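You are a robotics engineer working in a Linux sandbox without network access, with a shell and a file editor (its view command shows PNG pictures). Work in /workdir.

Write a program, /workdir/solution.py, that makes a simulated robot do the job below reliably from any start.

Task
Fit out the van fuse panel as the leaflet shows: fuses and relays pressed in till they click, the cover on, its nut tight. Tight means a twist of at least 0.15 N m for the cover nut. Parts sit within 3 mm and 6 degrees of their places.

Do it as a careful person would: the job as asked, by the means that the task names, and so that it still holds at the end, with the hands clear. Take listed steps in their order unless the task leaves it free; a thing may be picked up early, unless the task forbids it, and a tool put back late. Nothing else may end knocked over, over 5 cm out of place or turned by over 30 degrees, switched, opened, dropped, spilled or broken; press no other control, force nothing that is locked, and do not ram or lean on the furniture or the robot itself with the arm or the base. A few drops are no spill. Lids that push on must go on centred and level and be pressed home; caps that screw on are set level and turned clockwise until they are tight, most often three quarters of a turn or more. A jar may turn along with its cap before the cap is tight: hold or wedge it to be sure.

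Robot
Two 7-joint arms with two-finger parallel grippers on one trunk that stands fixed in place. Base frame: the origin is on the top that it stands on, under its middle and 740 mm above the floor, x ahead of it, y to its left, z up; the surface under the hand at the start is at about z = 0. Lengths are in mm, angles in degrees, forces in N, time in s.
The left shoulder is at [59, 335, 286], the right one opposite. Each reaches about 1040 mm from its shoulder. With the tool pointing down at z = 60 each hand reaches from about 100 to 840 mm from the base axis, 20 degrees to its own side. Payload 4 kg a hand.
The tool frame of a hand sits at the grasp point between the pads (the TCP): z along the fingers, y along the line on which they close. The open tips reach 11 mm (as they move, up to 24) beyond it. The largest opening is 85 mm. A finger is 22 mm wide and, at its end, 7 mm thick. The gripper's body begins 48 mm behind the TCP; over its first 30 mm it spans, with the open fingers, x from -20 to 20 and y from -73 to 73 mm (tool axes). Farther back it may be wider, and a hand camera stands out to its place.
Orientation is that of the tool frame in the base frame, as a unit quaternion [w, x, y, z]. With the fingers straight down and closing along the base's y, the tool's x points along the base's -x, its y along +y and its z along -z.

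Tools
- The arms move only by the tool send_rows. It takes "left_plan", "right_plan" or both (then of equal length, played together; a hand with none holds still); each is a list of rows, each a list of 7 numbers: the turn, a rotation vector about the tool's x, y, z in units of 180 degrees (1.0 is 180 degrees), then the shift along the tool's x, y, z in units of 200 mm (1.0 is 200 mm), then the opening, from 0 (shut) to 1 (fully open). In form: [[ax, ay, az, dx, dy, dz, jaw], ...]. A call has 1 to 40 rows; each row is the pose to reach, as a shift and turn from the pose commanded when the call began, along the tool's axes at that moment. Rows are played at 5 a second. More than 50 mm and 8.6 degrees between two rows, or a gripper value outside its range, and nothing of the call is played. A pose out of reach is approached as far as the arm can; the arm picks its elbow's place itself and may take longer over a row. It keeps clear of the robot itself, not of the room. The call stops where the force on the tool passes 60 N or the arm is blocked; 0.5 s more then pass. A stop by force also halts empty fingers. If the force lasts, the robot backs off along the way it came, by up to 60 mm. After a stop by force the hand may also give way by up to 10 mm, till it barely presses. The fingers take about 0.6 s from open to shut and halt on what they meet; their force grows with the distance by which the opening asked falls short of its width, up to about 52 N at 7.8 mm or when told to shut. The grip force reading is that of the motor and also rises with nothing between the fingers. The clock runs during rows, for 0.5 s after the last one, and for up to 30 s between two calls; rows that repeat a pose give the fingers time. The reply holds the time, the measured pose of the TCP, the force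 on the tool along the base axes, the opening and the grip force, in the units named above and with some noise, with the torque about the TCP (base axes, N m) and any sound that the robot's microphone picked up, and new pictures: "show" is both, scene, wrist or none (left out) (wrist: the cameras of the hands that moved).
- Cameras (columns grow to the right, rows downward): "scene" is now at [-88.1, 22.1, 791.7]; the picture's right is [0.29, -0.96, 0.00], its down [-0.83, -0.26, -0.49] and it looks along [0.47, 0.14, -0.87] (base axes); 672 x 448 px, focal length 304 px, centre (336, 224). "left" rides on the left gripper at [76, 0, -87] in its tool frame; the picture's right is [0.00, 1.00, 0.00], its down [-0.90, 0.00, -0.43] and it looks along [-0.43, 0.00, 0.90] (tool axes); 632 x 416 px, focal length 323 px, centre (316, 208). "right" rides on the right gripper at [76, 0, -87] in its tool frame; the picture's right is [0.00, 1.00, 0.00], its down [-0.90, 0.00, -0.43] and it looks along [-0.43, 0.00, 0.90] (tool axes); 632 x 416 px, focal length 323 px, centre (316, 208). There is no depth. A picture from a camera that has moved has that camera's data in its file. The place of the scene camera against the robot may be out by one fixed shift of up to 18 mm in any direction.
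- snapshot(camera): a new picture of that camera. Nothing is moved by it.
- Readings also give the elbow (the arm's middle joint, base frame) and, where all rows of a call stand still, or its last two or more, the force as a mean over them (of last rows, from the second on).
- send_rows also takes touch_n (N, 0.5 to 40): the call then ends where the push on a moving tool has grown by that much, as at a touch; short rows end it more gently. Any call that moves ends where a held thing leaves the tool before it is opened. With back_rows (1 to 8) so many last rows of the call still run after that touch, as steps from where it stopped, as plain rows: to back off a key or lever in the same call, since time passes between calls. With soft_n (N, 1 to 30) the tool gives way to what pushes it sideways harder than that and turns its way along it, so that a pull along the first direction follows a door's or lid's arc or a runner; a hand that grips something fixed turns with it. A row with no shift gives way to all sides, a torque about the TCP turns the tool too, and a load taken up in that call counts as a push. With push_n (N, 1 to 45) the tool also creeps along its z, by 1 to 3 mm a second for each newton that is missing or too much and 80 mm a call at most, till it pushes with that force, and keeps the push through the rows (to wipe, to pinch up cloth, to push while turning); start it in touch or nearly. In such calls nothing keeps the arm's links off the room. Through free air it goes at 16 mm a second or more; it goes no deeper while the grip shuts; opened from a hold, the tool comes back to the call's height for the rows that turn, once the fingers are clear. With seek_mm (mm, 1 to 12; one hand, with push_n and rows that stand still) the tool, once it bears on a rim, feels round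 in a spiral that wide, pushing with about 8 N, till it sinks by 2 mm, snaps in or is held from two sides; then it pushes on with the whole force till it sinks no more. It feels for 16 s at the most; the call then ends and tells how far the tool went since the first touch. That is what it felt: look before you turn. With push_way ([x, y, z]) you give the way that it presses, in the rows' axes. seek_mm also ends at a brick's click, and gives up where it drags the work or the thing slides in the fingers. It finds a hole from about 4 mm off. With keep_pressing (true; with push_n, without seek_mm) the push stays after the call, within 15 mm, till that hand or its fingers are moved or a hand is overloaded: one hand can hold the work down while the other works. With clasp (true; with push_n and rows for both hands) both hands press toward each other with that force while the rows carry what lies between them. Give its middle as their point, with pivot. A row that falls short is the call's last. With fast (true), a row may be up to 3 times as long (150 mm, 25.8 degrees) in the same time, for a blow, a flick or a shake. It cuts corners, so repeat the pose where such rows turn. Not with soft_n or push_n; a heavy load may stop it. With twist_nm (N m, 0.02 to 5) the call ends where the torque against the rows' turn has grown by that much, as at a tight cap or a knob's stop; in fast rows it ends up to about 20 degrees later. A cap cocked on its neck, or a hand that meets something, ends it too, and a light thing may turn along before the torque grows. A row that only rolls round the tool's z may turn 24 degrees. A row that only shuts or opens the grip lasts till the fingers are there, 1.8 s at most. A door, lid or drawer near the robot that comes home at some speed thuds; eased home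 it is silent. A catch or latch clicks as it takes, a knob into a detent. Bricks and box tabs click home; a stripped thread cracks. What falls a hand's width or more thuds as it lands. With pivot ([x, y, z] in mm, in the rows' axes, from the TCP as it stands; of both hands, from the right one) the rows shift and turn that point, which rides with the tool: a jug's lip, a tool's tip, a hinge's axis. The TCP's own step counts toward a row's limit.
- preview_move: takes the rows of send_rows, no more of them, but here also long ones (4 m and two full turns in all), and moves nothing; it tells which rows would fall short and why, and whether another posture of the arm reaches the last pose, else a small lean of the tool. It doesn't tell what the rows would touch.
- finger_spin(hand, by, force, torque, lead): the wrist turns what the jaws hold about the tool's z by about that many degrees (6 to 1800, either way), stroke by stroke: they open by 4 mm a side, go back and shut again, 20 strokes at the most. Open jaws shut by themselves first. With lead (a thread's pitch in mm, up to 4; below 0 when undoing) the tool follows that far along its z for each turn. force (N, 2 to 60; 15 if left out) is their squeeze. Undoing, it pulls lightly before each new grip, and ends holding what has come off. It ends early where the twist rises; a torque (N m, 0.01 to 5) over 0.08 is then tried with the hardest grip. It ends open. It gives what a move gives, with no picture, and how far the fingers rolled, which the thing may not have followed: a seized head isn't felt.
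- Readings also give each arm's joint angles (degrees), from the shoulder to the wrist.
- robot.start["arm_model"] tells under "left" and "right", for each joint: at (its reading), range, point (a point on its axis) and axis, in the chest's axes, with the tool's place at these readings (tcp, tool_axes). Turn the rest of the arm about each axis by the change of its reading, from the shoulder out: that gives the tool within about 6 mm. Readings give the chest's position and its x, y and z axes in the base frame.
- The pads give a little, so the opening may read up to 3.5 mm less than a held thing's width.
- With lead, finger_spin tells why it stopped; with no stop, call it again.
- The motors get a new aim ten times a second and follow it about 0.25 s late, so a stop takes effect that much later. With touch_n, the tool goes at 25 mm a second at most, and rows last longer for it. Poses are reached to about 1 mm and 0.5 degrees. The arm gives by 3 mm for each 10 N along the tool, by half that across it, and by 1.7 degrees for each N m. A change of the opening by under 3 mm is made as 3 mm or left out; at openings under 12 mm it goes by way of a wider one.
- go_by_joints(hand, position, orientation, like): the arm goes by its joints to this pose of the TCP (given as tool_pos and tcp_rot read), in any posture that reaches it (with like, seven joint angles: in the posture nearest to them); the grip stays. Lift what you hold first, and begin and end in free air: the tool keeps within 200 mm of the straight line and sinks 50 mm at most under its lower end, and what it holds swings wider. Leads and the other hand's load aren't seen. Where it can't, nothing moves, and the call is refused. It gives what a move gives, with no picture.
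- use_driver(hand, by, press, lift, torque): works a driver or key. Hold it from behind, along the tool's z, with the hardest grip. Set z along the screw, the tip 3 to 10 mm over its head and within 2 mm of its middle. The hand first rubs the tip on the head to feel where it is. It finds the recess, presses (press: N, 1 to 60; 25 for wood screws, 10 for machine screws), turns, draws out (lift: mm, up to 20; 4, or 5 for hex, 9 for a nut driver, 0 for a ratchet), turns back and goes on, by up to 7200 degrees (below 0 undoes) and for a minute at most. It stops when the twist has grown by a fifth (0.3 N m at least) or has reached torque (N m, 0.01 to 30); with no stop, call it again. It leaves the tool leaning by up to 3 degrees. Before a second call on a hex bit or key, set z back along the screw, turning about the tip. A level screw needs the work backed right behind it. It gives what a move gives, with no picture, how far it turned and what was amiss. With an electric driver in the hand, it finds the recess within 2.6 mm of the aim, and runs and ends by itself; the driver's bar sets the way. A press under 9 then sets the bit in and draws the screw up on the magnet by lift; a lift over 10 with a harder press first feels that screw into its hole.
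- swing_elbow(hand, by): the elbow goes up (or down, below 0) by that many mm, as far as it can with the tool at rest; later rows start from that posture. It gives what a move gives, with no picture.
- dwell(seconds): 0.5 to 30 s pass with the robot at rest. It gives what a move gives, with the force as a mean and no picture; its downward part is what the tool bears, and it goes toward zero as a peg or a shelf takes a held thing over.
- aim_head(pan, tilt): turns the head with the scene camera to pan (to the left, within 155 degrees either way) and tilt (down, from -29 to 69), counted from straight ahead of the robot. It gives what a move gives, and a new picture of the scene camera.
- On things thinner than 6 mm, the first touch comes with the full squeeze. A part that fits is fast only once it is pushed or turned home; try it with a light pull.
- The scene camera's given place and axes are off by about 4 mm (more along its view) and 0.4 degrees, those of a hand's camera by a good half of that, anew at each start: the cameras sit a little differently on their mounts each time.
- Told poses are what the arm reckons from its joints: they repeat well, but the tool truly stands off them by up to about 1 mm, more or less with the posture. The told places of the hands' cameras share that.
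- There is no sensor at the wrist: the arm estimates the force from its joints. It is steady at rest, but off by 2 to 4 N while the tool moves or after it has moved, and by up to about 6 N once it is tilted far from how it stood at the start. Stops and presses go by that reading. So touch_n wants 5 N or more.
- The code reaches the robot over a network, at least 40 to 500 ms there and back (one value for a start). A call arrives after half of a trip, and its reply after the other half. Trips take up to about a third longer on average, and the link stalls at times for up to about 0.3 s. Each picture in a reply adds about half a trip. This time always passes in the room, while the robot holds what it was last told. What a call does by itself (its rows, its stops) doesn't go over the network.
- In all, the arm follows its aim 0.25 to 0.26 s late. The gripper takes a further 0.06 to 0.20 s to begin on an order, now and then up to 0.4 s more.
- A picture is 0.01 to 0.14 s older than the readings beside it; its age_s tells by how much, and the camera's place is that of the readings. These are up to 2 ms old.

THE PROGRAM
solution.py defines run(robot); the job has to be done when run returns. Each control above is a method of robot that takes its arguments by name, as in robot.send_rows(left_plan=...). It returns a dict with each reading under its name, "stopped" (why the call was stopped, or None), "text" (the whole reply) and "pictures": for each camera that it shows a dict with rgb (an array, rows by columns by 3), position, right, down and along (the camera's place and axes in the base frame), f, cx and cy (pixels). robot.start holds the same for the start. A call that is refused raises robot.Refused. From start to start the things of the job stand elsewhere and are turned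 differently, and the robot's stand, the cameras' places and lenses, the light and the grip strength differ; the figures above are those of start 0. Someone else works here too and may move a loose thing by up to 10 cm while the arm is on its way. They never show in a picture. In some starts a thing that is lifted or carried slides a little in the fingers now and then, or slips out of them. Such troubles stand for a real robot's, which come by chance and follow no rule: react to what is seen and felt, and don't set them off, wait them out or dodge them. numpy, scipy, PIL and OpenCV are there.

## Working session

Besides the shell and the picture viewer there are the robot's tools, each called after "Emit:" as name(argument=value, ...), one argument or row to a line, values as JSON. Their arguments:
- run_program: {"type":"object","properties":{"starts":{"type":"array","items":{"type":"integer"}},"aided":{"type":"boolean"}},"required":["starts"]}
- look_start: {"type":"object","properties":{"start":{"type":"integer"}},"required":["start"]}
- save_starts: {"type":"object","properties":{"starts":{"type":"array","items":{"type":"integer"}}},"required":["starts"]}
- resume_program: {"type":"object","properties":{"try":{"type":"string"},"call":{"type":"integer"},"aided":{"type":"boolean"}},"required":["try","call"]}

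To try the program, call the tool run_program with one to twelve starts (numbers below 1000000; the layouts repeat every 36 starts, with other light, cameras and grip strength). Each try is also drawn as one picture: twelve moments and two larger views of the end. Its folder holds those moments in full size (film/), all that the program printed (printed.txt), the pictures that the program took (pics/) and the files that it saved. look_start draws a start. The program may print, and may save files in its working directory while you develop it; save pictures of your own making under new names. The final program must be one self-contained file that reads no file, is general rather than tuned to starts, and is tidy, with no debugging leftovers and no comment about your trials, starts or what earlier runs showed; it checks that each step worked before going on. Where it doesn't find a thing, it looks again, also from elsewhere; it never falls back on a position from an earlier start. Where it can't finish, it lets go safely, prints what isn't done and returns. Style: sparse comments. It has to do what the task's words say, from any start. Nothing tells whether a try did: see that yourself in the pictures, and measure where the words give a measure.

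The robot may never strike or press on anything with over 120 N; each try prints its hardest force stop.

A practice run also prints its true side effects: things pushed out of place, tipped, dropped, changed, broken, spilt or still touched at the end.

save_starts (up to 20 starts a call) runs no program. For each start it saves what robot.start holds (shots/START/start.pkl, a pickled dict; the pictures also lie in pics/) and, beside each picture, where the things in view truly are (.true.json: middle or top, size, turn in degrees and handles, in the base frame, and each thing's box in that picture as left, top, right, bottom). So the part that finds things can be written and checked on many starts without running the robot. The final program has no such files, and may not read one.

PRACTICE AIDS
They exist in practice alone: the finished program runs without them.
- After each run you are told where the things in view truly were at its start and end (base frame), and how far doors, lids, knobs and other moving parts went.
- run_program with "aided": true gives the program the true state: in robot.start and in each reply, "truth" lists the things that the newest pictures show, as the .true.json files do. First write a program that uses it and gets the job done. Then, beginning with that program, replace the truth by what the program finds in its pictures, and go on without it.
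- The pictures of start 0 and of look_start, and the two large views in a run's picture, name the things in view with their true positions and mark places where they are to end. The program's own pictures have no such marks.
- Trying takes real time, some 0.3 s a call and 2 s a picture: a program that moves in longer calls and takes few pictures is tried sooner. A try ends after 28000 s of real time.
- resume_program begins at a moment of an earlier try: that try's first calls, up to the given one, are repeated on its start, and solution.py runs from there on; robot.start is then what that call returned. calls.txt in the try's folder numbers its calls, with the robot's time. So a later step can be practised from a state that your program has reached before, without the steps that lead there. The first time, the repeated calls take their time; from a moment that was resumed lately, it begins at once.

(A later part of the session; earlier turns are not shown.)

```bash
cd /workdir/dev; cat src/[1-8]*.py > /workdir/solution.py; python3 -m py_compile /workdir/solution.py; cat src/10_base.py src/20_see.py
```

```text
"""Fits out the van fuse panel: six fuses, two relays, the cover and its nut.

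The things are found by matching simple models of them to the pictures. One hand picks a part up and, if it can't set
it in from that grip, passes it to the other. Lengths are in mm, angles in degrees, forces in N.
"""
import collections
import contextlib
import functools
import itertools
import re

import cv2
import numpy as np
from scipy import ndimage
from scipy.spatial.distance import cdist
from scipy.spatial.transform import Rotation

X, Y, Z = np.eye(3)
HANDS = ("left", "right")


def turn(axis, degrees):
    return Rotation.from_rotvec(unit(axis) * np.radians(degrees)).as_matrix()


def unit(v):
    v = np.asarray(v, float)
    return v / np.maximum(np.linalg.norm(v, axis=-1, keepdims=True), 1e-12)


def norm(v):
    return np.linalg.norm(v, axis=-1)


class Pose:
    """A rigid frame. `a * b` chains two frames, `a(points)` maps points out of a."""

    def __init__(self, p=(0, 0, 0), R=np.eye(3)):
        self.p, self.R = np.array(p, float), np.array(R, float)

    def __mul__(self, other):
        return Pose(self(other.p), self.R @ other.R)

    def __call__(self, points):
        return np.asarray(points, float) @ self.R.T + self.p

    @property
    def inv(self):
        return Pose(-self.R.T @ self.p, self.R.T)

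    @property
    def rotvec(self):
        return Rotation.from_matrix(self.R).as_rotvec()

    def shifted(self, by):
        return Pose(self.p + by, self.R)

    def back(self, by):
        return self.shifted(-by * self.R[:, 2])

    def nudged(self, step):
        """Shift by step[:3] and turn by step[3:] about the frame's own origin, in outer axes."""
        return Pose(self.p + step[:3], Rotation.from_rotvec(step[3:]).as_matrix() @ self.R)

    def apart(self, other):
        return norm(self.p - other.p), np.degrees(norm((self.inv * other).rotvec))


def frame(p, z, y):
    z = unit(z)
    x = unit(np.cross(y, z))
    return Pose(p, np.column_stack([x, np.cross(z, x), z]))


def flat(x, y, yaw, z=0.0):
    return Pose((x, y, z), turn(Z, yaw))


def grid(*axes):
    return np.stack(np.meshgrid(*axes, indexing="ij"), -1).reshape(-1, len(axes))


class Chain:
    """Kinematics of one arm, for many postures at once."""

    def __init__(self, start, hand):
        model = start["arm_model"][hand]
        chest = Pose(start["chest position"], np.transpose(start["chest axes"]))
        self.limits = np.array(model["range"], float)
        self.points, self.axes = chest(model["point"]), unit(np.array(model["axis"]) @ chest.R.T)
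        tool = chest * Pose(model["tcp"], Rotation.from_matrix(np.transpose(model["tool_axes"])).as_matrix())
        R, t = self.links(-np.array([model["at"]]))
        self.home = Pose(t[0, 6], R[0, 6]) * tool
        self.points = np.einsum("kij,kj->ki", R[0], self.points) + t[0]
        self.axes = np.einsum("kij,kj->ki", R[0], self.axes)

    def links(self, Q):
        K = np.cross(np.eye(3), self.axes[:, None])
        a = np.radians(Q)[..., None, None]
        R = np.eye(3) + np.sin(a) * K + (1 - np.cos(a)) * (K @ K)
        t = self.points - np.einsum("nkij,kj->nki", R, self.points)
        for k in range(1, 7):
            t[:, k] = np.einsum("nij,nj->ni", R[:, k - 1], t[:, k]) + t[:, k - 1]
            R[:, k] = R[:, k - 1] @ R[:, k]
        return R, t

    def tools(self, Q):
        R, t = self.links(Q)
        return R[:, 6] @ self.home.p + t[:, 6], R[:, 6] @ self.home.R

    def tool(self, q):
        p, R = self.tools(np.array([q], float))
        return Pose(p[0], R[0])

    def settle(self, Q, p, rot, steps=5):
        """The nearest postures that put the tool at p, rot, and which of them get there within the limits."""
        Q = np.array(Q, float)
        for step in range(steps + 1):
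            R, t = self.links(Q)
            tcp = R[:, 6] @ self.home.p + t[:, 6]
            off = rot @ (R[:, 6] @ self.home.R).transpose(0, 2, 1)
            error = np.hstack([p - tcp, 200 * Rotation.from_matrix(off).as_rotvec()])
            if step == steps:
                break
            axes = np.einsum("nkij,kj->nki", R, self.axes)
            arms = tcp[:, None] - np.einsum("nkij,kj->nki", R, self.points) - t
            J = np.concatenate([np.cross(axes, arms), 200 * axes], 2)
            move = np.degrees(J @ np.linalg.solve(J.transpose(0, 2, 1) @ J + 20 * np.eye(6), error[..., None]))[..., 0]
            Q += move * np.minimum(1, 25 / np.maximum(np.abs(move).max(1, keepdims=True), 1e-9))
        return Q, (norm(error) < 0.5) & (self.slack(Q) > 0)

    def slack(self, Q):
        return np.minimum(Q - self.limits[:, 0], self.limits[:, 1] - Q).min(-1) - 3

    def postures(self, poses, swivels=np.arange(-88, 89, 22)):
        """Joint angles that reach the poses, and the index of the pose that each one reaches."""
        p, rot = np.array([a.p for a in poses]), np.array([a.R for a in poses])
        shoulder, elbow, wrist = self.points[[1, 3, 5]]
        upper, fore = elbow[2] - shoulder[2], wrist[2] - elbow[2]
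        reach = p - (self.home.p[2] - wrist[2]) * rot[:, :, 2] - shoulder
        near = np.flatnonzero((norm(reach) > 235) & (norm(reach) < upper + fore - 8))
        if not len(near):
            return np.zeros((0, 7)), near
        index, swivel, flip, twist = grid(near, swivels, (1, -1), (1, -1)).T
        way, span = unit(reach[index]), norm(reach[index])[:, None]
        side = unit(np.cross(Z, way))
        swivel = np.radians(swivel)[:, None]
        out = np.cos(swivel) * np.cross(way, side) + np.sin(swivel) * side
        along = (upper ** 2 - fore ** 2 + span ** 2) / (2 * span)
        up = unit(along * way + np.sqrt(upper ** 2 - along ** 2) * out)
        on = unit(span * way - upper * up)
        hinge = unit(np.cross(up, on))
        first = np.stack([np.cross(hinge, up), hinge, up], -1)
        second = np.stack([np.cross(hinge, on), hinge, on], -1)
        last = second.transpose(0, 2, 1) @ rot[index] @ self.home.R.T

        def euler(M, sign):
            return [np.arctan2(sign * M[:, 1, 2], sign * M[:, 0, 2]), sign * np.arccos(np.clip(M[:, 2, 2], -1, 1)),
                    np.arctan2(sign * M[:, 2, 1], -sign * M[:, 2, 0])]

        Q = np.degrees(np.column_stack(euler(first, flip) + [np.arccos((up * on).sum(1))] + euler(last, twist)))
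        Q *= np.sign(self.axes.sum(1))
        keep = self.slack(Q) > -4
        if not keep.any():
            return Q[keep], index[keep]
        Q, good = self.settle(Q[keep], p[index[keep]], rot[index[keep]], 3)
        return Q[good], index[keep][good]


class Box:
    def __init__(self, low, high):
        low, high = np.array(low, float), np.array(high, float)
        self.middle, self.half = (low + high) / 2, np.abs(high - low) / 2

    def corners(self, grow=0.0):
        return self.middle + (self.half + grow) * grid((-1, 1), (-1, 1), (-1, 1))

    def skin(self, step):
        points = grid(*[np.linspace(-1, 1, int(np.ceil(2 * h / step)) + 1) for h in self.half])
        return self.middle + self.half * points[np.abs(points).max(1) == 1]

    def edges(self):
        for k, s, t in itertools.product(range(3), (-1, 1), (-1, 1)):
            a, b, c = np.roll(np.eye(3), -k, 0)
            middle = self.middle + self.half * (s * b + t * c)
            yield middle - self.half * a, middle + self.half * a, s * b, t * c

    def spots(self, paint, step, normals=(X, Y, Z, -X, -Y, -Z)):
        """Patches of the faces: middle, normal, area and paint."""
        for normal in normals:
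            counts = np.where(normal, 1, np.maximum(1, np.round(2 * self.half / step))).astype(int)
            area = np.prod(np.where(normal, 1, 2 * self.half / counts))
            for cell in grid(*[(2 * np.arange(n) + 1) / n - 1 for n in counts]):
                yield self.middle + self.half * (cell + normal), normal, area, paint

    def blocks(self, eye, points, grow=0.0):
        """Whether the box cuts the lines from the eye to the points."""
        enter, leave = 0.0, 1.0
        for k in range(3):
            way = points[..., k] - eye[..., k]
            way = np.where(np.abs(way) < 1e-9, 1e-9, way)
            middle, half = (self.middle[k] - eye[..., k]) / way, (self.half[k] + grow) / np.abs(way)
            enter, leave = np.maximum(enter, middle - half), np.minimum(leave, middle + half)
        return enter < leave


def rectangle(x0, x1, y0, y1, z):
    ring = np.array([(x0, y0, z), (x1, y0, z), (x1, y1, z), (x0, y1, z)], float)
    return [(a, b, Z, Z) for a, b in zip(ring, np.roll(ring, -1, 0))]


def circle(radius, z, sides=24):
    angles = np.linspace(0, 2 * np.pi, sides + 1)
    ring = np.column_stack([radius * np.cos(angles), radius * np.sin(angles), np.full(sides + 1, z)])
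    return [(a, b, Z, unit((a + b) * (1, 1, 0))) for a, b in zip(ring, ring[1:])]


class Outline:
    """Points along a thing's edges, each with the two faces that meet there, and the boxes that hide them."""

    def __init__(self, edges, solids, step):
        self.solids = solids
        rows = []
        for a, b, one, other in edges:
            count = max(1, int(norm(b - a) / step))
            for s in (np.arange(count) + 0.5) / count:
                rows.append((a + s * (b - a), unit(b - a), one, other))
        self.points, self.along, self.one, self.other = np.array(rows, float).transpose(1, 0, 2)

    def visible(self, eye):
        """Which points the eye sees, and which of all lie on the silhouette."""
        sight = unit(eye - self.points)
        one, other = (sight * self.one).sum(1), (sight * self.other).sum(1)
        rim = np.minimum(one, other) < 0.02
        seen = (np.maximum(one, other) > 0.02) & (rim | (np.minimum(one, other) > 0.2))
        for solid in self.solids:
            seen &= ~solid.blocks(eye, self.points + 0.3 * sight, -0.05)
        return seen, rim


class Coat:
    """Patches of a thing's surface with their paints, and the box that may hide them."""

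    def __init__(self, spots, core, blur):
        points, normals, areas, paints = zip(*spots)
        self.points, self.normals, self.areas = np.array(points), np.array(normals), np.array(areas)
        self.paints = {paint: np.flatnonzero(np.array(paints) == paint) for paint in sorted(set(paints))}
        self.own = np.array([not paint.startswith("not ") for paint in paints])
        self.core, self.blur = core, blur


# Colours are taken relative to the table's. Hue range and least saturation of the strong ones:
TABLE_TINT = np.array([0.83, 1, 0.82], np.float32)
HUES = {"red": (-14, 13, 0.33), "orange": (13, 32, 0.48), "yellow": (33, 60, 0.53), "green": (102, 150, 0.33),
        "blue": (198, 240, 0.33), "tan": (20, 48, 0.25)}


def ramp(value, zero, width):
    return np.clip((value - zero) / width, -1, 1)


def band(value, low, high, width):
    return np.minimum(ramp(value, low, width), ramp(value, high, -width))


class Lens:
    """What is learnt of a camera: the corrections to its told pose, and how the table looks in it."""

    def __init__(self):
        self.shift, self.fix, self.table = np.zeros(3), Pose(), 80 * TABLE_TINT


class View:
    """One picture. `screens` are posed boxes, `balls` spheres, that show the robot itself."""

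    def __init__(self, picture, lens):
        self.rgb = np.asarray(picture["rgb"], np.float32)
        axes = np.column_stack([picture["right"], picture["down"], picture["along"]])
        self.told = Pose(picture["position"], Rotation.from_matrix(axes).as_matrix())
        self.lens, self.screens, self.balls = lens, [], np.zeros((0, 4))
        self.f, self.centre = picture["f"], np.array([picture["cx"], picture["cy"]]) - 0.5
        self.size = np.array(self.rgb.shape[1::-1])
        self.tone = cv2.GaussianBlur(np.sqrt(self.rgb + 8), (0, 0), 0.7)
        smooth = cv2.blur(self.rgb, (5, 5)) + 2
        red, blue = np.log(smooth[..., 0] / smooth[..., 1]), np.log(smooth[..., 2] / smooth[..., 1])
        plain = (red > -0.4) & (red < -0.08) & (blue > -0.38) & (blue < -0.04) & (smooth[..., 1] > 35)
        plain = ndimage.minimum_filter(plain, 9)
        if plain.mean() > 0.02:
            lens.table = np.median(self.rgb[plain], 0)
        self.colour = cv2.GaussianBlur(self.rgb, (0, 0), 0.6) / lens.table * TABLE_TINT + 0.02
        self.mask()

    @property
    def pose(self):
        return self.told.shifted(self.lens.shift) * self.lens.fix

    def pixels(self, local):
        return self.centre + self.f * local[..., :2] / np.maximum(local[..., 2:], 1)

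    def project(self, points):
        return self.pixels(self.pose.inv(points))

    def scale(self, points):
        """Pixels per mm."""
        return self.f / norm(points - self.pose.p)

    def inside(self, uv, border=3):
        return ((uv > border) & (uv < self.size - 1 - border)).all(-1)

    def on_plane(self, uv, z):
        uv = (np.asarray(uv, float) - self.centre) / self.f
        way = np.concatenate([uv, np.ones_like(uv[..., :1])], -1) @ self.pose.R.T
        return self.pose.p + way * (z - self.pose.p[2]) / np.minimum(way[..., 2:], -1e-3)

    def mask(self, screens=()):
        """From now on, leave out the pixels that show the robot or these screens."""
        screens = self.screens + list(screens)
        hulls = [pose(box.corners())[:, None] + grow * BALL for pose, boxes, grow in screens for box in boxes]
        hulls += [ball[:3] + ball[3] * BALL for ball in self.balls]
        self.open, self.maps, camera = np.ones(self.rgb.shape[:2], np.uint8), {}, self.pose.inv
        for hull in hulls:
            local = camera(np.maximum(hull.reshape(-1, 3), (-np.inf, -np.inf, 0)))
            if local[:, 2].max() > 20:
                local[:, 2] = np.maximum(local[:, 2], 20)
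                cv2.fillConvexPoly(self.open, cv2.convexHull(np.round(self.pixels(local)).astype(np.int32)), 0)

    def sees(self, points):
        local = self.pose.inv(points)
        uv = self.pixels(local)
        return (local[..., 2] > 30) & self.inside(uv) & (sample(self.open, uv) > 0)

    def clarity(self, model, pose):
        """Pixels per mm on a thing, less for what is hidden of it."""
        return self.scale(pose.p) * self.sees(pose(model.coat.points[model.coat.own])).mean() ** 2

    def paint(self, name, blur=0.0):
        """For each pixel, from -1 to 1, whether it has that paint; 0 where nothing can be told."""
        blur = 0 if blur < 0.6 else round(2 * np.log2(blur)) / 2 + 1
        if (name, blur) not in self.maps:
            self.maps[name, blur] = cv2.GaussianBlur(self.paint(name), (0, 0), 2 ** (blur - 1)) if blur \
                else (self.likeness(name) * self.open).astype(np.float32)
        return self.maps[name, blur]

    def likeness(self, name):
        if name.startswith("not "):
            return -np.maximum(self.likeness(name[4:]), 0)
        hue, saturation, bright = cv2.split(cv2.cvtColor(self.colour, cv2.COLOR_RGB2HSV))
        if name in HUES:
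            low, high, least = HUES[name]
            least *= 0.8 if self.told.p[2] > 600 else 1  # from afar, small things blur into the table
            hued = band((hue + 60) % 360 - 60, low, high, 3)
            return np.minimum.reduce([hued, ramp(saturation, least, 0.07), ramp(bright, 0.25, 0.1)])
        red, blue = np.log(self.colour[..., 0] / self.colour[..., 1]), np.log(self.colour[..., 2] / self.colour[..., 1])
        grey = np.minimum(band(red, -0.09, 0.15, 0.04), band(blue, -0.25, 0.25, 0.06))
        if name == "grey":
            return np.minimum(grey, np.clip(bright - 0.3, 0.15, 1))
        if name == "paper":
            return np.minimum.reduce([band(red, -0.08, 0.2, 0.04), band(blue, -0.45, 0.1, 0.06),
                                      np.clip(bright - 0.2, 0, 1)])
        if name == "light":
            return np.minimum(grey, ramp(bright, 0.95, 0.2))
        if name == "dark":
            return np.minimum(ramp(red, -0.1, 0.04), ramp(bright, 0.95, -0.15))
        table = np.minimum.reduce([band(red, -0.32, -0.1, 0.04), band(blue, -0.36, -0.06, 0.04),
                                   ramp(bright, 0.4, 0.1)])
        if name == "table":
            return table
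        # Clear plastic looks paler and bluer than the table round it.
        haze = cv2.GaussianBlur(blue + 0.5 * np.log(bright), (0, 0), 1)
        size = tuple(self.size // 8)
        weight = cv2.resize(np.float32((table > 0) & (self.open > 0)), size, interpolation=cv2.INTER_AREA) > 0.99
        level, small = 0.0, cv2.resize(haze, size, interpolation=cv2.INTER_AREA)
        keep = weight
        for _ in range(3):
            level = cv2.GaussianBlur(small * keep, (0, 0), 7) / (cv2.GaussianBlur(np.float32(keep), (0, 0), 7) + 1e-9)
            keep = weight & (small < level + 0.04)
        hazy = ramp(haze - cv2.resize(level, tuple(self.size)), 0.055, 0.04)
        if name == "bare":
            return np.minimum(table, -hazy)
        clear = np.minimum.reduce([hazy, band(red, -0.32, -0.02, 0.03), ramp(blue, 0.2, -0.05)])
        if name == "clear":
            return clear
        # Whatever lies under it is veiled: neither dark nor strong in colour.
        pale = np.minimum(band(red, -0.09, 0.11, 0.03), band(blue, -0.24, 0.2, 0.05))
        return np.minimum(np.maximum(clear, pale), ramp(bright, 0.77, 0.08))

    def agreement(self, coat, colour, p, R):
        """For each pose, how many pixels speak for the coat there less those against it, and how many it covers."""
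        camera = self.pose
        p, R = (p - camera.p) @ camera.R, camera.R.T @ R
        eye = -np.einsum("nji,nj->ni", R, p)[:, None]
        local = coat.points @ R.transpose(0, 2, 1) + p[:, None]
        facing = np.maximum(((eye - coat.points) * coat.normals).sum(2), 0)
        weight = coat.areas * facing / norm(local) * np.minimum(self.f / norm(local), 3 / coat.blur) ** 2
        weight *= local[..., 2] > 30
        if coat.core is not None:
            weight *= ~coat.core.blocks(eye, coat.points, -0.2)
        uv = self.pixels(local)
        blur = coat.blur * self.f / np.median(norm(p))
        votes = sum((weight[:, k] * sample(self.paint(colour if paint == "own" else paint, blur), uv[:, k])).sum(1)
                    for paint, k in coat.paints.items())
        return votes, (weight * sample(self.open, uv)) @ coat.own

    def creases(self):
        """How near each pixel is to an edge; eight maps, one below the other, for the ways in which it may run."""
        gx, gy = (cv2.Sobel(self.tone, cv2.CV_32F, k, 1 - k) / 8 for k in (1, 0))
        steepest, maps = np.sqrt((gx ** 2 + gy ** 2).sum(2)), []
        for angle in np.arange(8) * np.pi / 8:
            across = np.array([-np.sin(angle), np.cos(angle)], np.float32)
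            slope = norm(gx * across[0] + gy * across[1])
            beside = [cv2.warpAffine(slope, np.c_[np.eye(2), s * across], tuple(self.size)) for s in (-1, 1)]
            crest = (slope >= np.maximum(*beside)) * (slope > 0.85 * steepest) * np.clip((slope - 0.06) / 0.2, 0, 1)
            crest = crest.astype(np.float32)
            maps.append(np.maximum.reduce([cv2.dilate(crest, np.ones((k, k))) * (1.2 - 0.2 * k) for k in (1, 3, 5)]))
        return np.vstack(maps)

    def trace(self, outline, pose, shifts):
        """For each shift of the pose, the share of the outline near edges; those that the shifts move count most."""
        seen = outline.visible(pose.inv(self.pose.p))[0]
        points = pose(outline.points[seen])
        along = unit(self.project(points + outline.along[seen] @ pose.R.T) - self.project(points))
        way = np.round(np.arctan2(along[:, 1], along[:, 0]) * 8 / np.pi) % 8
        uv = self.project(points + shifts[:, None])
        weight = (uv * along[:, ::-1] * (1, -1)).sum(2).std(0) + 0.1
        shown = self.inside(uv) * sample(self.open, uv)
        weight *= shown.any(0)
        nearness = np.where(shown, sample(self.creases, uv + np.outer(way, (0, self.size[1]))), 0.2)
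        return nearness @ weight / max(weight.sum(), 1)

    def match(self, outline, local, reach):
        """Seek the outline's edges in the picture, across themselves; `local` is its pose in the camera's frame."""
        seen, rim = outline.visible(local.inv.p)
        uv = self.pixels(local(outline.points))
        index = np.flatnonzero(seen & self.inside(uv, reach + 2) & (sample(self.open, uv) > 0))
        uv = uv[index]
        along = unit(self.pixels(local(outline.points[index] + 0.1 * outline.along[index])) - uv)
        across = along[:, ::-1] * (1, -1)
        steps = np.arange(-reach - 1, reach + 1.01, 0.5)
        lines = uv[:, None] + steps[:, None] * across[:, None]
        profile = sum(sample(self.tone, lines + s * along[:, None]) for s in (-1, 0, 1)) / 3
        slope = norm(profile[:, 2:] - profile[:, :-2])
        before, here, after = slope[:, :-2], slope[:, 1:-1], slope[:, 2:]
        merit = np.sqrt(here) * (here >= before) * (here >= after) * np.exp(-0.7 * (steps[2:-2] / reach) ** 2)
        best = np.arange(len(index)), merit.argmax(1)
        a, b, c = before[best], here[best], after[best]
        offset = steps[2:-2][best[1]] + 0.25 * np.clip((c - a) / np.maximum(2 * b - a - c, 1e-6), -1, 1)
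        weight = np.clip((b - 0.08) / 0.4, 0, 1) * (merit[best] > 0) * np.where(rim[index], 1, 0.6)
        return index, across, (uv * across).sum(1) + offset, weight


BALL = 1.06 * unit(np.delete(grid(*[(-1, 0, 1)] * 3), 13, 0))


def sample(image, uv):
    spots = np.clip(uv.reshape(-1, 2), -9, 9999).astype(np.float32)
    count = len(spots)
    spots = np.vstack([spots, np.zeros((512 - count % 512, 2), np.float32)]).reshape(-1, 512, 2)
    values = cv2.remap(image, spots, None, cv2.INTER_LINEAR)
    return values.reshape(-1, *image.shape[2:])[:count].reshape(uv.shape[:-1] + image.shape[2:])


def align(sights, place, spread, reaches=(6, 4, 3, 2, 2)):
    """Move outlines onto the edges in pictures.

    sights: (outline, view) pairs. place(x) gives their poses in the cameras' frames; x starts at zero and is
    expected within `spread`. Returns x and the share of the edge points that were found in place.
    """
    spread = np.asarray(spread, float)
    x, share = np.zeros(len(spread)), 0.0
    for reach in reaches:
        found = [view.match(outline, local, reach) for (outline, view), local in zip(sights, place(x))]
        weight = np.concatenate([m[3] for m in found])
        if len(weight) < 8:
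            return x, 0.0

        def misfit(x):
            return np.concatenate([(view.pixels(local(outline.points[m[0]])) * m[1]).sum(1) - m[2]
                                   for (outline, view), local, m in zip(sights, place(x), found)])

        error = misfit(x)
        J = np.column_stack([(misfit(x + d) - error) * 1e3 for d in np.diag(spread) / 1e3])
        step = np.zeros(len(x))
        for scale in reach * np.array([0.6, 0.4, 0.3, 0.25]):
            w = weight / (1 + ((error + J @ step) / scale) ** 2) ** 2
            step = -np.linalg.solve((J.T * w) @ J + np.eye(len(x)), (J.T * w) @ error + x / spread)
        x = x + step * spread
        share = np.mean(np.minimum(2 * weight, 1) * (np.abs(error + J @ step) < 1))
    return x, share


def freedoms(shifts, turns, mm, degrees):
    """The ways in which a pose may vary, each with its usual size."""
    return np.array([np.r_[mm * np.array(v), 0, 0, 0] for v in shifts]
                    + [np.r_[0, 0, 0, np.radians(degrees) * np.array(v)] for v in turns])


def climb(views, coat, colour, pose, ways, rounds=7):
    """The pose nearby where the coat agrees best with the pictures, its votes, and the area that it covers."""
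    rng = np.random.default_rng(0)
    for k in range(rounds):
        steps = rng.normal(size=(14 * len(ways), len(ways))) @ ways * 0.65 ** k
        steps[0] = 0
        p, R = pose.p + steps[:, :3], Rotation.from_rotvec(steps[:, 3:]).as_matrix() @ pose.R
        votes, area = np.sum([view.agreement(coat, colour, p, R) for view in views], 0)
        best = votes.argmax()
        pose = Pose(p[best], R[best])
    return pose, votes[best], area[best]


def snap(views, outline, pose, ways, reaches=(4, 3, 2, 2), slack=0.0):
    """The pose nearby where the outline lies on the pictures' edges, and the share of it that does.

    Each camera may be off sideways by about `slack` mm.
    """
    cameras, n = [view.pose.inv for view in views], len(ways)

    def place(x):
        moved, shifts = pose.nudged(x[:n] @ ways), x[n:].reshape(-1, 2) if slack else np.zeros((len(views), 2))
        return [camera.shifted((*slack * shift, 0)) * moved for camera, shift in zip(cameras, shifts)]

    x, share = align([(outline, view) for view in views], place, np.ones(n + 2 * len(views) * bool(slack)), reaches)
    return pose.nudged(x[:n] @ ways), share
```

```bash
cd /workdir/dev; cat src/50_drive.py src/70_reach.py
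```

```text
class Driver:
    """The robot's calls, with a record of where the arms are, what stands round them and what was heard."""

    def __init__(self, robot):
        self.robot, self.rng = robot, np.random.default_rng(0)
        self.arms = [Arm(robot.start, name) for name in HANDS]
        self.free, self.head = self.arms, Lens()
        self.things, self.walls, self.back, self.snapped = [], [], None, False
        self.clock, self.deadline = 0.0, np.inf

    def tries(self, most):
        return itertools.takewhile(lambda _: self.clock < self.deadline, range(most))

    def other(self, arm):
        return self.arms[1 - self.arms.index(arm)]

    def room(self, without=None):
        skipped = [without] + [arm.held for arm in self.arms]
        blocks = [block for thing in self.things if thing not in skipped for block in thing.blocks()]
        feet = [arm.foot for arm in self.arms]
        blocks += [(Pose(ball[:3]), np.zeros(3), ball[3])
                   for arm in self.arms if arm not in self.free for ball in arm.balls(arm.q)[0]]
        return Room(TRUNK + feet + self.walls + blocks, self.back, [foot[0].p[:2] for foot in feet])

    def call(self, control, **arguments):
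        try:
            reply = getattr(self.robot, control)(**arguments)
        except self.robot.Refused as refusal:
            raise Failed(f"{control} was refused: {refusal}") from None
        if "left_tool_pos" in reply:
            for arm in self.arms:
                arm.read(reply)
        self.clock = reply.get("clock", self.clock)
        self.snapped |= bool(re.search("heard:.*(snap|click)", reply["text"]))
        return reply

    def view(self, picture, arm=None):
        view, grow = View(picture, arm.lens if arm else self.head), 2 if arm else 12
        view.arm = arm
        posts = TRUNK[:2] + TRUNK[3:] + [a.foot for a in self.arms]
        view.screens = [(pose, [Box(-half, half)], radius) for pose, half, radius in posts]
        view.screens += [(a.pose, hand_boxes(a.width), grow) for a in self.arms if a is not arm]
        view.balls = np.vstack([a.balls(a.q)[0, :ARM_END if a is arm else WRIST_END] for a in self.arms])
        view.balls[:, 3] += grow
        if arm:
            view.tool = Pose(arm.pose.p, view.told.R @ MOUNT.R.T)
            view.told = view.tool * MOUNT
            view.screens.append((view.tool, hand_boxes(arm.width)[:10], 1))
        view.mask()
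        return view

    def look(self, arm=None):
        camera = arm.name if arm else "scene"
        return self.view(self.call("snapshot", camera=camera)["pictures"][camera], arm)

    def look_round(self, pan):
        return self.view(self.call("aim_head", pan=pan, tilt=60)["pictures"]["scene"])

    def move(self, arm, *poses, jaw=None, step=25, hold=1, **options):
        """Go straight through the poses; the jaw takes its new opening from the first row on."""
        if jaw is not None:
            arm.jaw = float(np.clip(jaw, 0, FULL_OPEN))
        origin, way = arm.aim, []
        poses = [origin, *(poses or [origin])]
        step = max(step, sum(a.apart(b)[0] for a, b in itertools.pairwise(poses)) / 25)
        for a, b in itertools.pairwise(poses):
            far, angle = a.apart(b)
            change = np.r_[b.p - a.p, Pose(R=b.R @ a.R.T).rotvec]
            count = int(max(1, np.ceil(far / step), np.ceil(angle / 6)))
            way += [a.nudged(change * k / count) for k in range(1, count + 1)]
        local = [origin.inv * pose for pose in way + way[-1:] * hold]
        rows = [[*(pose.rotvec / np.pi).tolist(), *(pose.p / 200).tolist(), arm.jaw / FULL_OPEN] for pose in local]
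        reply = self.call("send_rows", **{arm.name + "_plan": rows}, **options)
        far, angle = arm.pose.apart(way[-1])
        if reply["stopped"]:
            arm.aim = arm.pose
        elif "push_n" in options:
            arm.aim = arm.pose.back(GIVE * arm.force @ arm.pose.R[:, 2])
        else:
            arm.aim = arm.pose if (far > 1.8 or angle > 2) and norm(arm.force) < 6 else way[-1]
        return reply

    def push(self, arm, newtons, *poses, **options):
        """Press straight down."""
        self.move(arm, *poses, push_n=newtons, push_way=(-Z @ arm.aim.R).tolist(), **options)

    def swing(self, arm, q, target=None):
        """Go by the joints to a posture, in legs that keep near the straight line; tells whether the way was free."""
        legs = [q]
        while legs:
            leg = legs[-1]
            p = arm.chain.tools(np.linspace(arm.q, leg, 15))[0]
            line = p[-1] - p[0]
            stray = norm(p - p[0] - np.clip((p - p[0]) @ line / max(line @ line, 1), 0, 1)[:, None] * line).max()
            pose = target if target is not None and len(legs) == 1 else arm.chain.tool(leg)
            x, y, z, w = Rotation.from_matrix(pose.R).as_quat().tolist()
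            try:
                if stray > 120 or p[:, 2].min() < min(p[0, 2], p[-1, 2]) - 25:
                    raise Failed("the way is crooked")
                reply = self.call("go_by_joints", hand=arm.name, position=pose.p.tolist(), orientation=[w, x, y, z],
                                  like=leg.tolist())
            except Failed:
                if np.abs(leg - arm.q).max() < 10:
                    raise
                legs.append((arm.q + leg) / 2)
                continue
            arm.aim = arm.pose if reply["stopped"] or arm.pose.apart(pose)[0] > 5 else pose
            if "left the tool" in (reply["stopped"] or ""):
                raise Failed(f"something fell from the {arm.name} hand")
            if arm.aim is not pose or "leant" in reply["text"]:
                return False
            if norm(np.diff(arm.balls([arm.q, legs.pop()]), axis=0)).max() > 50:
                raise Failed(f"the {arm.name} arm took another posture")
        return True

    def route(self, arm, q, margin=20, dip=None):
        """Waypoints to a posture; with `dip` they may go that much deeper than their ends into the back strip."""
        room, load, other = self.room(), arm.load(), self.other(arm)
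        other = other.balls(other.q, load=other.load())[0]
        depth = 0 if dip is None else dip - room.leeway(arm.balls([arm.q, q], load=load)).min(initial=0)

        def gaps(Q):
            balls = arm.balls(Q, load=load)
            gap = np.minimum(room.clearance(balls), ball_gap(balls[:, FIXED_END:], other)) - margin
            bump = norm(balls[:, None, :WRIST_END, :3] - arm.bumps).min((1, 2), initial=1e3) - BUMP
            upright = norm(balls[:, WRIST, :2] - arm.foot[0].p[:2]) - 100  # a wrist over the shoulder is singular
            manner = np.column_stack([upright, ease(Q), elbow_rise(balls) + 20]) + 3 * (dip or 0)
            return np.column_stack([gap, bump, manner, room.leeway(balls).min(1) + depth * bent(Q)])

        return find_path(arm, q, gaps, self.rng)

    def follow(self, arm, path, target=None):
        """Go along the waypoints, step by step where something may hang in the way; after a bump, back off."""
        room, stops = self.room(), [arm.q]
        for a, b in itertools.pairwise(path):
            Q = np.linspace(a, b, int(3 * np.abs(a - b).sum()) + 2)
            balls = arm.balls(Q)
            steps = np.cumsum((norm(np.diff(balls, axis=0)) * (room.leeway(balls[1:]) < 0)).max(1)) // 9
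            stops += [*Q[1:-1][np.diff(steps) > 0], b]
        arm.trail += path[:-1]
        for k in range(1, len(stops)):
            if not self.swing(arm, stops[k], target if k == len(stops) - 1 else None):
                before, aimed, touching = arm.balls([stops[k - 1], stops[k], arm.q])[:, :WRIST_END]
                ahead = unit(-arm.force if norm(arm.force) > 6 else (aimed - before)[:, :3])
                suspect = (room.leeway(touching) < 0) & (norm(aimed - before) > 2)
                arm.bumps = np.r_[arm.bumps, [np.where(suspect[:, None], touching[:, :3] + BUMP * ahead, np.inf)]]
                for q in stops[:k][:-5:-1]:
                    self.swing(arm, q)
                raise Failed(f"something is in the {arm.name} arm's way")


Stroke = collections.namedtuple("Stroke", "cost arm start end q_start q_end index")


def cheapest(strokes):
    """Of strokes in the order of their costs, the first for each index."""
    return sorted({stroke.index: stroke for stroke in reversed(strokes)}.values(), key=lambda stroke: stroke.cost)


def hand_gap(room, pose, opening, back):
    """Clearance of the fingers and the palm while they go from the pose by the vector `back`."""
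    points = pose(hand_skin(round(opening)))
    return min(room.gap(points + np.linspace(0, 1, 5)[:, None, None] * back, 10).min(), points[:, 2].min() + 1.5)


class Mover(Scene):
    """Chooses postures, keeps the arms out of each other's way and takes the cameras where they are needed."""

    def __init__(self, robot):
        super().__init__(robot)
        self.attempt, self.misses = (None, np.zeros(7)), []

    def strokes(self, arm, pairs, opening, load=None, without=None, dip=80):
        """The ways to make these straight moves, the cheapest first; `dip` is the depth allowed into the back strip."""
        Q, index = arm.chain.postures([start for start, _ in pairs]) if pairs and arm in self.free else ((), ())
        if not len(Q):
            return []
        room, shoulder = self.room(without), self.other(arm).ball_homes[:FIXED_END]
        balls = arm.balls(Q, opening, load)
        gap, leeway = np.minimum(room.clearance(balls), ball_gap(balls, shoulder)), room.leeway(balls).min(1)
        Q, index, gap, leeway = (a[gap > 4] for a in (Q, index, gap, leeway))
        if not len(Q):
            return []
        p, R = np.array([end.p for _, end in pairs])[index], np.array([end.R for _, end in pairs])[index]
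        ends, good = arm.chain.settle(Q, p, R, 4)
        balls = arm.balls(ends)[:, :WRIST_END]
        gap = np.minimum.reduce([gap + 10, room.clearance(balls), ball_gap(balls, shoulder)])
        leeway = np.minimum(leeway, room.leeway(balls).min(1))
        slack = np.minimum(arm.chain.slack(Q), arm.chain.slack(ends))
        good &= (gap > 5) & (np.abs(ends - Q).max(1) < 40) & (leeway + dip * bent(ends) >= 0)
        swing = np.abs(Q - arm.q) * (1, 1, 1, 1, 0.7, 0.7, 0.5)
        cost = 0.15 * swing.max(1) + 0.05 * swing.sum(1) + 3 * np.maximum(0, 15 - slack) + 1.5 * np.maximum(0, 30 - gap)
        cost += 30 * (Q[:, 1] < 0)  # with the shoulder turned over, the way to other postures is long
        cost += 120 * (np.minimum(ease(Q), ease(ends)) < 0)
        cost += 3 * np.maximum(0, 14 - np.minimum(np.abs(Q[:, 5]), np.abs(ends[:, 5])))  # a straight wrist is singular
        cost += (leeway < 0) * (30 - leeway)
        for missed, q in self.misses:
            cost += 50 * (missed is arm) * np.exp(-(norm(Q - q) / 40) ** 2)
        return [Stroke(cost[k], arm, *pairs[index[k]], Q[k], ends[k], index[k]) for k in np.argsort(cost) if good[k]]

    def goto(self, stroke, sight=()):
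        """Take the arm to the stroke's start, the other arm first out of the way if need be."""
        arm, other = stroke.arm, self.other(stroke.arm)
        needed = np.vstack([*arm.balls([stroke.q_start, stroke.q_end], load=arm.load()), *sight])
        crowded = ball_gap(needed, other.balls(other.q, load=other.load())[0, FIXED_END:]) < 25
        self.attempt = arm, stroke.q_start
        path = not crowded and self.route(arm, stroke.q_start)
        if not path:
            self.park(other, np.vstack([needed, *arm.balls(np.linspace(arm.q, stroke.q_start, 6))]))
        self.travel(stroke, path)

    def travel(self, stroke, path=None):
        self.attempt = stroke.arm, stroke.q_start
        for margin, dip in ((20, None), (9, None), (9, 15), (9, 50)):
            path = path or self.route(stroke.arm, stroke.q_start, margin, dip)
        if not path:
            raise Failed(f"no way for the {stroke.arm.name} arm")
        self.follow(stroke.arm, path, stroke.start)

    def park(self, arm, avoid):
        """Take an arm to a high place, if possible on its own side, well away from these balls."""
        if arm not in self.free:
            return
        places = grid((-150, 100, 300, 450, 600), (0, 150, 300, 450, 650), (260, 400), range(0, 360, 90))
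        side = np.sign(arm.chain.points[0, 1])
        poses = [Pose((x, side * y, z), turn(Z, yaw) @ DOWN) for x, y, z, yaw in places]
        Q, index = arm.chain.postures(poses, (-40, 0, 40))
        room, balls = self.room(), arm.balls(Q, load=arm.load())
        gap, leeway, apart = room.clearance(balls), room.leeway(balls).min(1), ball_gap(balls[:, FIXED_END:], avoid)
        cost = 0.1 * np.abs(Q - arm.q).sum(1) + 30 * (Q[:, 1] < 0) + 120 * (ease(Q) < 0)
        cost += 3 * np.maximum(0, 14 - np.abs(Q[:, 5]))
        cost += np.maximum(0, (50, 10, 90, 300) - np.c_[gap, leeway, apart, places[index, 1]]) @ (5, 3, 3, 0.15)
        for dip, k in itertools.product((None, 15, 50), np.argsort(cost)[:12:3]):
            path = gap[k] > 20 and leeway[k] > -30 and self.route(arm, Q[k], dip=dip)
            if path:
                return self.follow(arm, path)
        raise Failed(f"the {arm.name} arm can't get out of the way")

    def look_at(self, point, distance, wanted, unlike=(), arms=None):
        """A hand's picture of the point, unlike some earlier ones, with as many of the wanted points as may be."""
        room, poses, costs, sights = self.room(), [], [], []
        leans = [np.eye(3)] + [turn(Y, a) for a in (-40, -18, 18, 36)] + [turn(X, a) for a in (-30, 30)]
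        for yaw, lean in itertools.product(range(0, 360, 30), leans):
            R = turn(Z, yaw) @ DOWN @ lean @ MOUNT.R
            way = R @ unit((0, -0.18, 1))
            camera = Pose(point - distance * way, R)
            sight = point - np.arange(40, distance - 30, 15)[:, None] * way
            alike = max([way @ unit(point - view.pose.p) for view in unlike], default=0)
            if alike < 0.92 and all(R[:, 0] @ view.pose.R[:, 0] < 0.3 for view in unlike) and room.gap(sight).min() > 8:
                local = camera.inv(wanted)
                slopes = local[:, :2] / np.maximum(local[:, 2:], 1)
                shown = (np.abs(slopes + (0, 0.2)) < (0.9, 0.4)).all(1) & (norm(local) < 1.5 * distance)
                poses.append(camera * MOUNT.inv)
                costs.append(60 * (1 + way[2]) - 60 * shown.mean())
                sights.append(np.column_stack([sight, np.full(len(sight), 10)]))
        options = [stroke for arm in arms or self.arms
                   for stroke in self.strokes(arm, list(zip(poses, poses)), arm.width, dip=0)]
        for stroke in sorted(options, key=lambda s: s.cost + costs[s.index]):
            if ball_gap(stroke.arm.balls(stroke.q_start)[0, :ARM_END], sights[stroke.index]) > 0:
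                self.goto(stroke, [sights[stroke.index]])
                return self.look(stroke.arm)
        raise Failed("no hand can look there")

    def look_over(self, point, distances, wanted, earlier=(), arms=None):
        """Pictures of the point from several sides, as far as they can be had."""
        views = list(earlier)
        for distance in distances:
            try:
                views.append(self.look_at(point, distance, wanted, views, arms))
            except Failed:
                self.misses.append(self.attempt)
        return views

    def survey(self):
        """Find the table and the large things, calibrate the cameras on the panel, and note the parts in view."""
        pictures = self.robot.start["pictures"]
        views = [self.view(pictures["scene"])] + [self.view(pictures[arm.name], arm) for arm in self.arms]
        for attempt in range(4):
            if attempt > 1:
                self.stand_aside()
            views += [self.look_round(pan) for pan in (-50, 50, 0) if attempt]
            self.lay_out(views)
            self.chart(views, LARGE)
            if not self.named("panel") or not (self.named("leaflet") or attempt):
                continue
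            self.fence()
            panel = self.panel.pose
            for arm in self.free:
                views += self.look_over(panel(BLOCK_TOP * Z), (270, 220, 220), panel(PANEL.corners), arms=[arm])
            views.append(self.look())
            if self.calibrate(views):
                self.lay_out(views)
                self.fence()
                self.chart(views, list(LARGE)[1:])
                for view in views:
                    self.notice(view)
                for cover in self.named("cover"):
                    self.study("cover", cover.pose.p)
                return
        raise Stuck("the panel isn't found")

    def stand_aside(self):
        for arm in self.arms:
            with contextlib.suppress(Failed):
                self.park(arm, np.array([(250, 0, 200, 250)]))

    def scan(self):
        """Take the arms aside and look over the whole table with the head."""
        self.stand_aside()
        views = [self.look_round(pan) for pan in (-60, 60, 0)]
        self.lay_out(views, [self.table])
        for view in views:
            self.notice(view)

    def study(self, name, point):
        """Measure what lies at the point, from several sides if need be, or learn that it is no such thing."""
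        def here(other, place):
            return other == name and norm((place - point)[:2]) < 35

        self.things = [thing for thing in self.things if thing.fitted or not here(thing.name, thing.pose.p)]
        self.guesses = [guess for guess in self.guesses if not here(*guess)]
        column = point * (1, 1, 0) + np.arange(6, 71, 2)[:, None] * Z
        gaps, distance = self.room().gap(column), 300 if name == "cover" else 190
        top = column[np.flatnonzero(np.r_[True, gaps[:-1] < 0])[-1]]
        views = self.look_over(top, [distance], [top])
        for view in views:
            self.notice(view)
        found = [thing for thing in self.named(name) if here(name, thing.pose.p)]
        doubtful = found or gaps[0] < 15 or any(here(*guess) for guess in self.guesses)
        if views and (doubtful and not any(thing.sure for thing in found) or name == "cover" and self.tumbled):
            views = self.look_over(top, [distance] * 2, [top], views)
            self.things = [thing for thing in self.things if thing not in found]
            found = self.measure(views, name, top)
        for thing in found:
            thing.studied = True
        self.refuted.append((name, point))

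    def find(self, name, near, number=1):
        """Make sure that a thing of that name is known, or better that number of them; the search begins `near`."""
        scans = []
        for count in self.tries(120):
            guesses = [point for guessed, point in self.guesses if guessed == name and self.plausible(name, point)]
            if len(self.named(name)) >= number:
                return
            if guesses and (count % 2 if scans else count < 3):
                self.study(name, min(guesses, key=lambda point: norm(point - near)))
                continue
            if not scans or count > scans[-1] + 40:
                self.refuted = [] if scans else self.refuted
                scans.append(count)
                self.scan()
                continue
            want = np.maximum(0.65 - self.seen, 0) + 6 * np.maximum(0.25 - self.seen, 0)
            want *= (self.room().gap(self.cells + 70 * Z) > 0) / (1 + (norm(self.cells - near) / 350) ** 2)
            best = (want ** 0.5 * (np.exp(-(cdist(self.cells, self.cells) / 90) ** 2) @ want)).argmax()
            around = norm(self.cells - self.cells[best])
            wanted = self.cells[(around < 300) & (want >= 0.2 * want[best])]
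            for view in self.look_over(self.cells[best], [320], wanted):
                self.notice(view)
            self.seen[around < 45] = 1
        if not self.named(name):
            raise Stuck(f"the {name} isn't found")

    def gauge(self, arm):
        """Check that the hand still holds its thing, and how; gives the picture."""
        view = self.look(arm)
        self.keep(arm)
        if arm.held.model is not COVER:
            arm.grip = find_held(view, arm.held.model, arm.grip)
            arm.held.pose = arm.pose * arm.grip
        return view

    @staticmethod
    def keep(arm):
        if not arm.holds():
            raise Failed(f"the {arm.held.name} has slipped")
```

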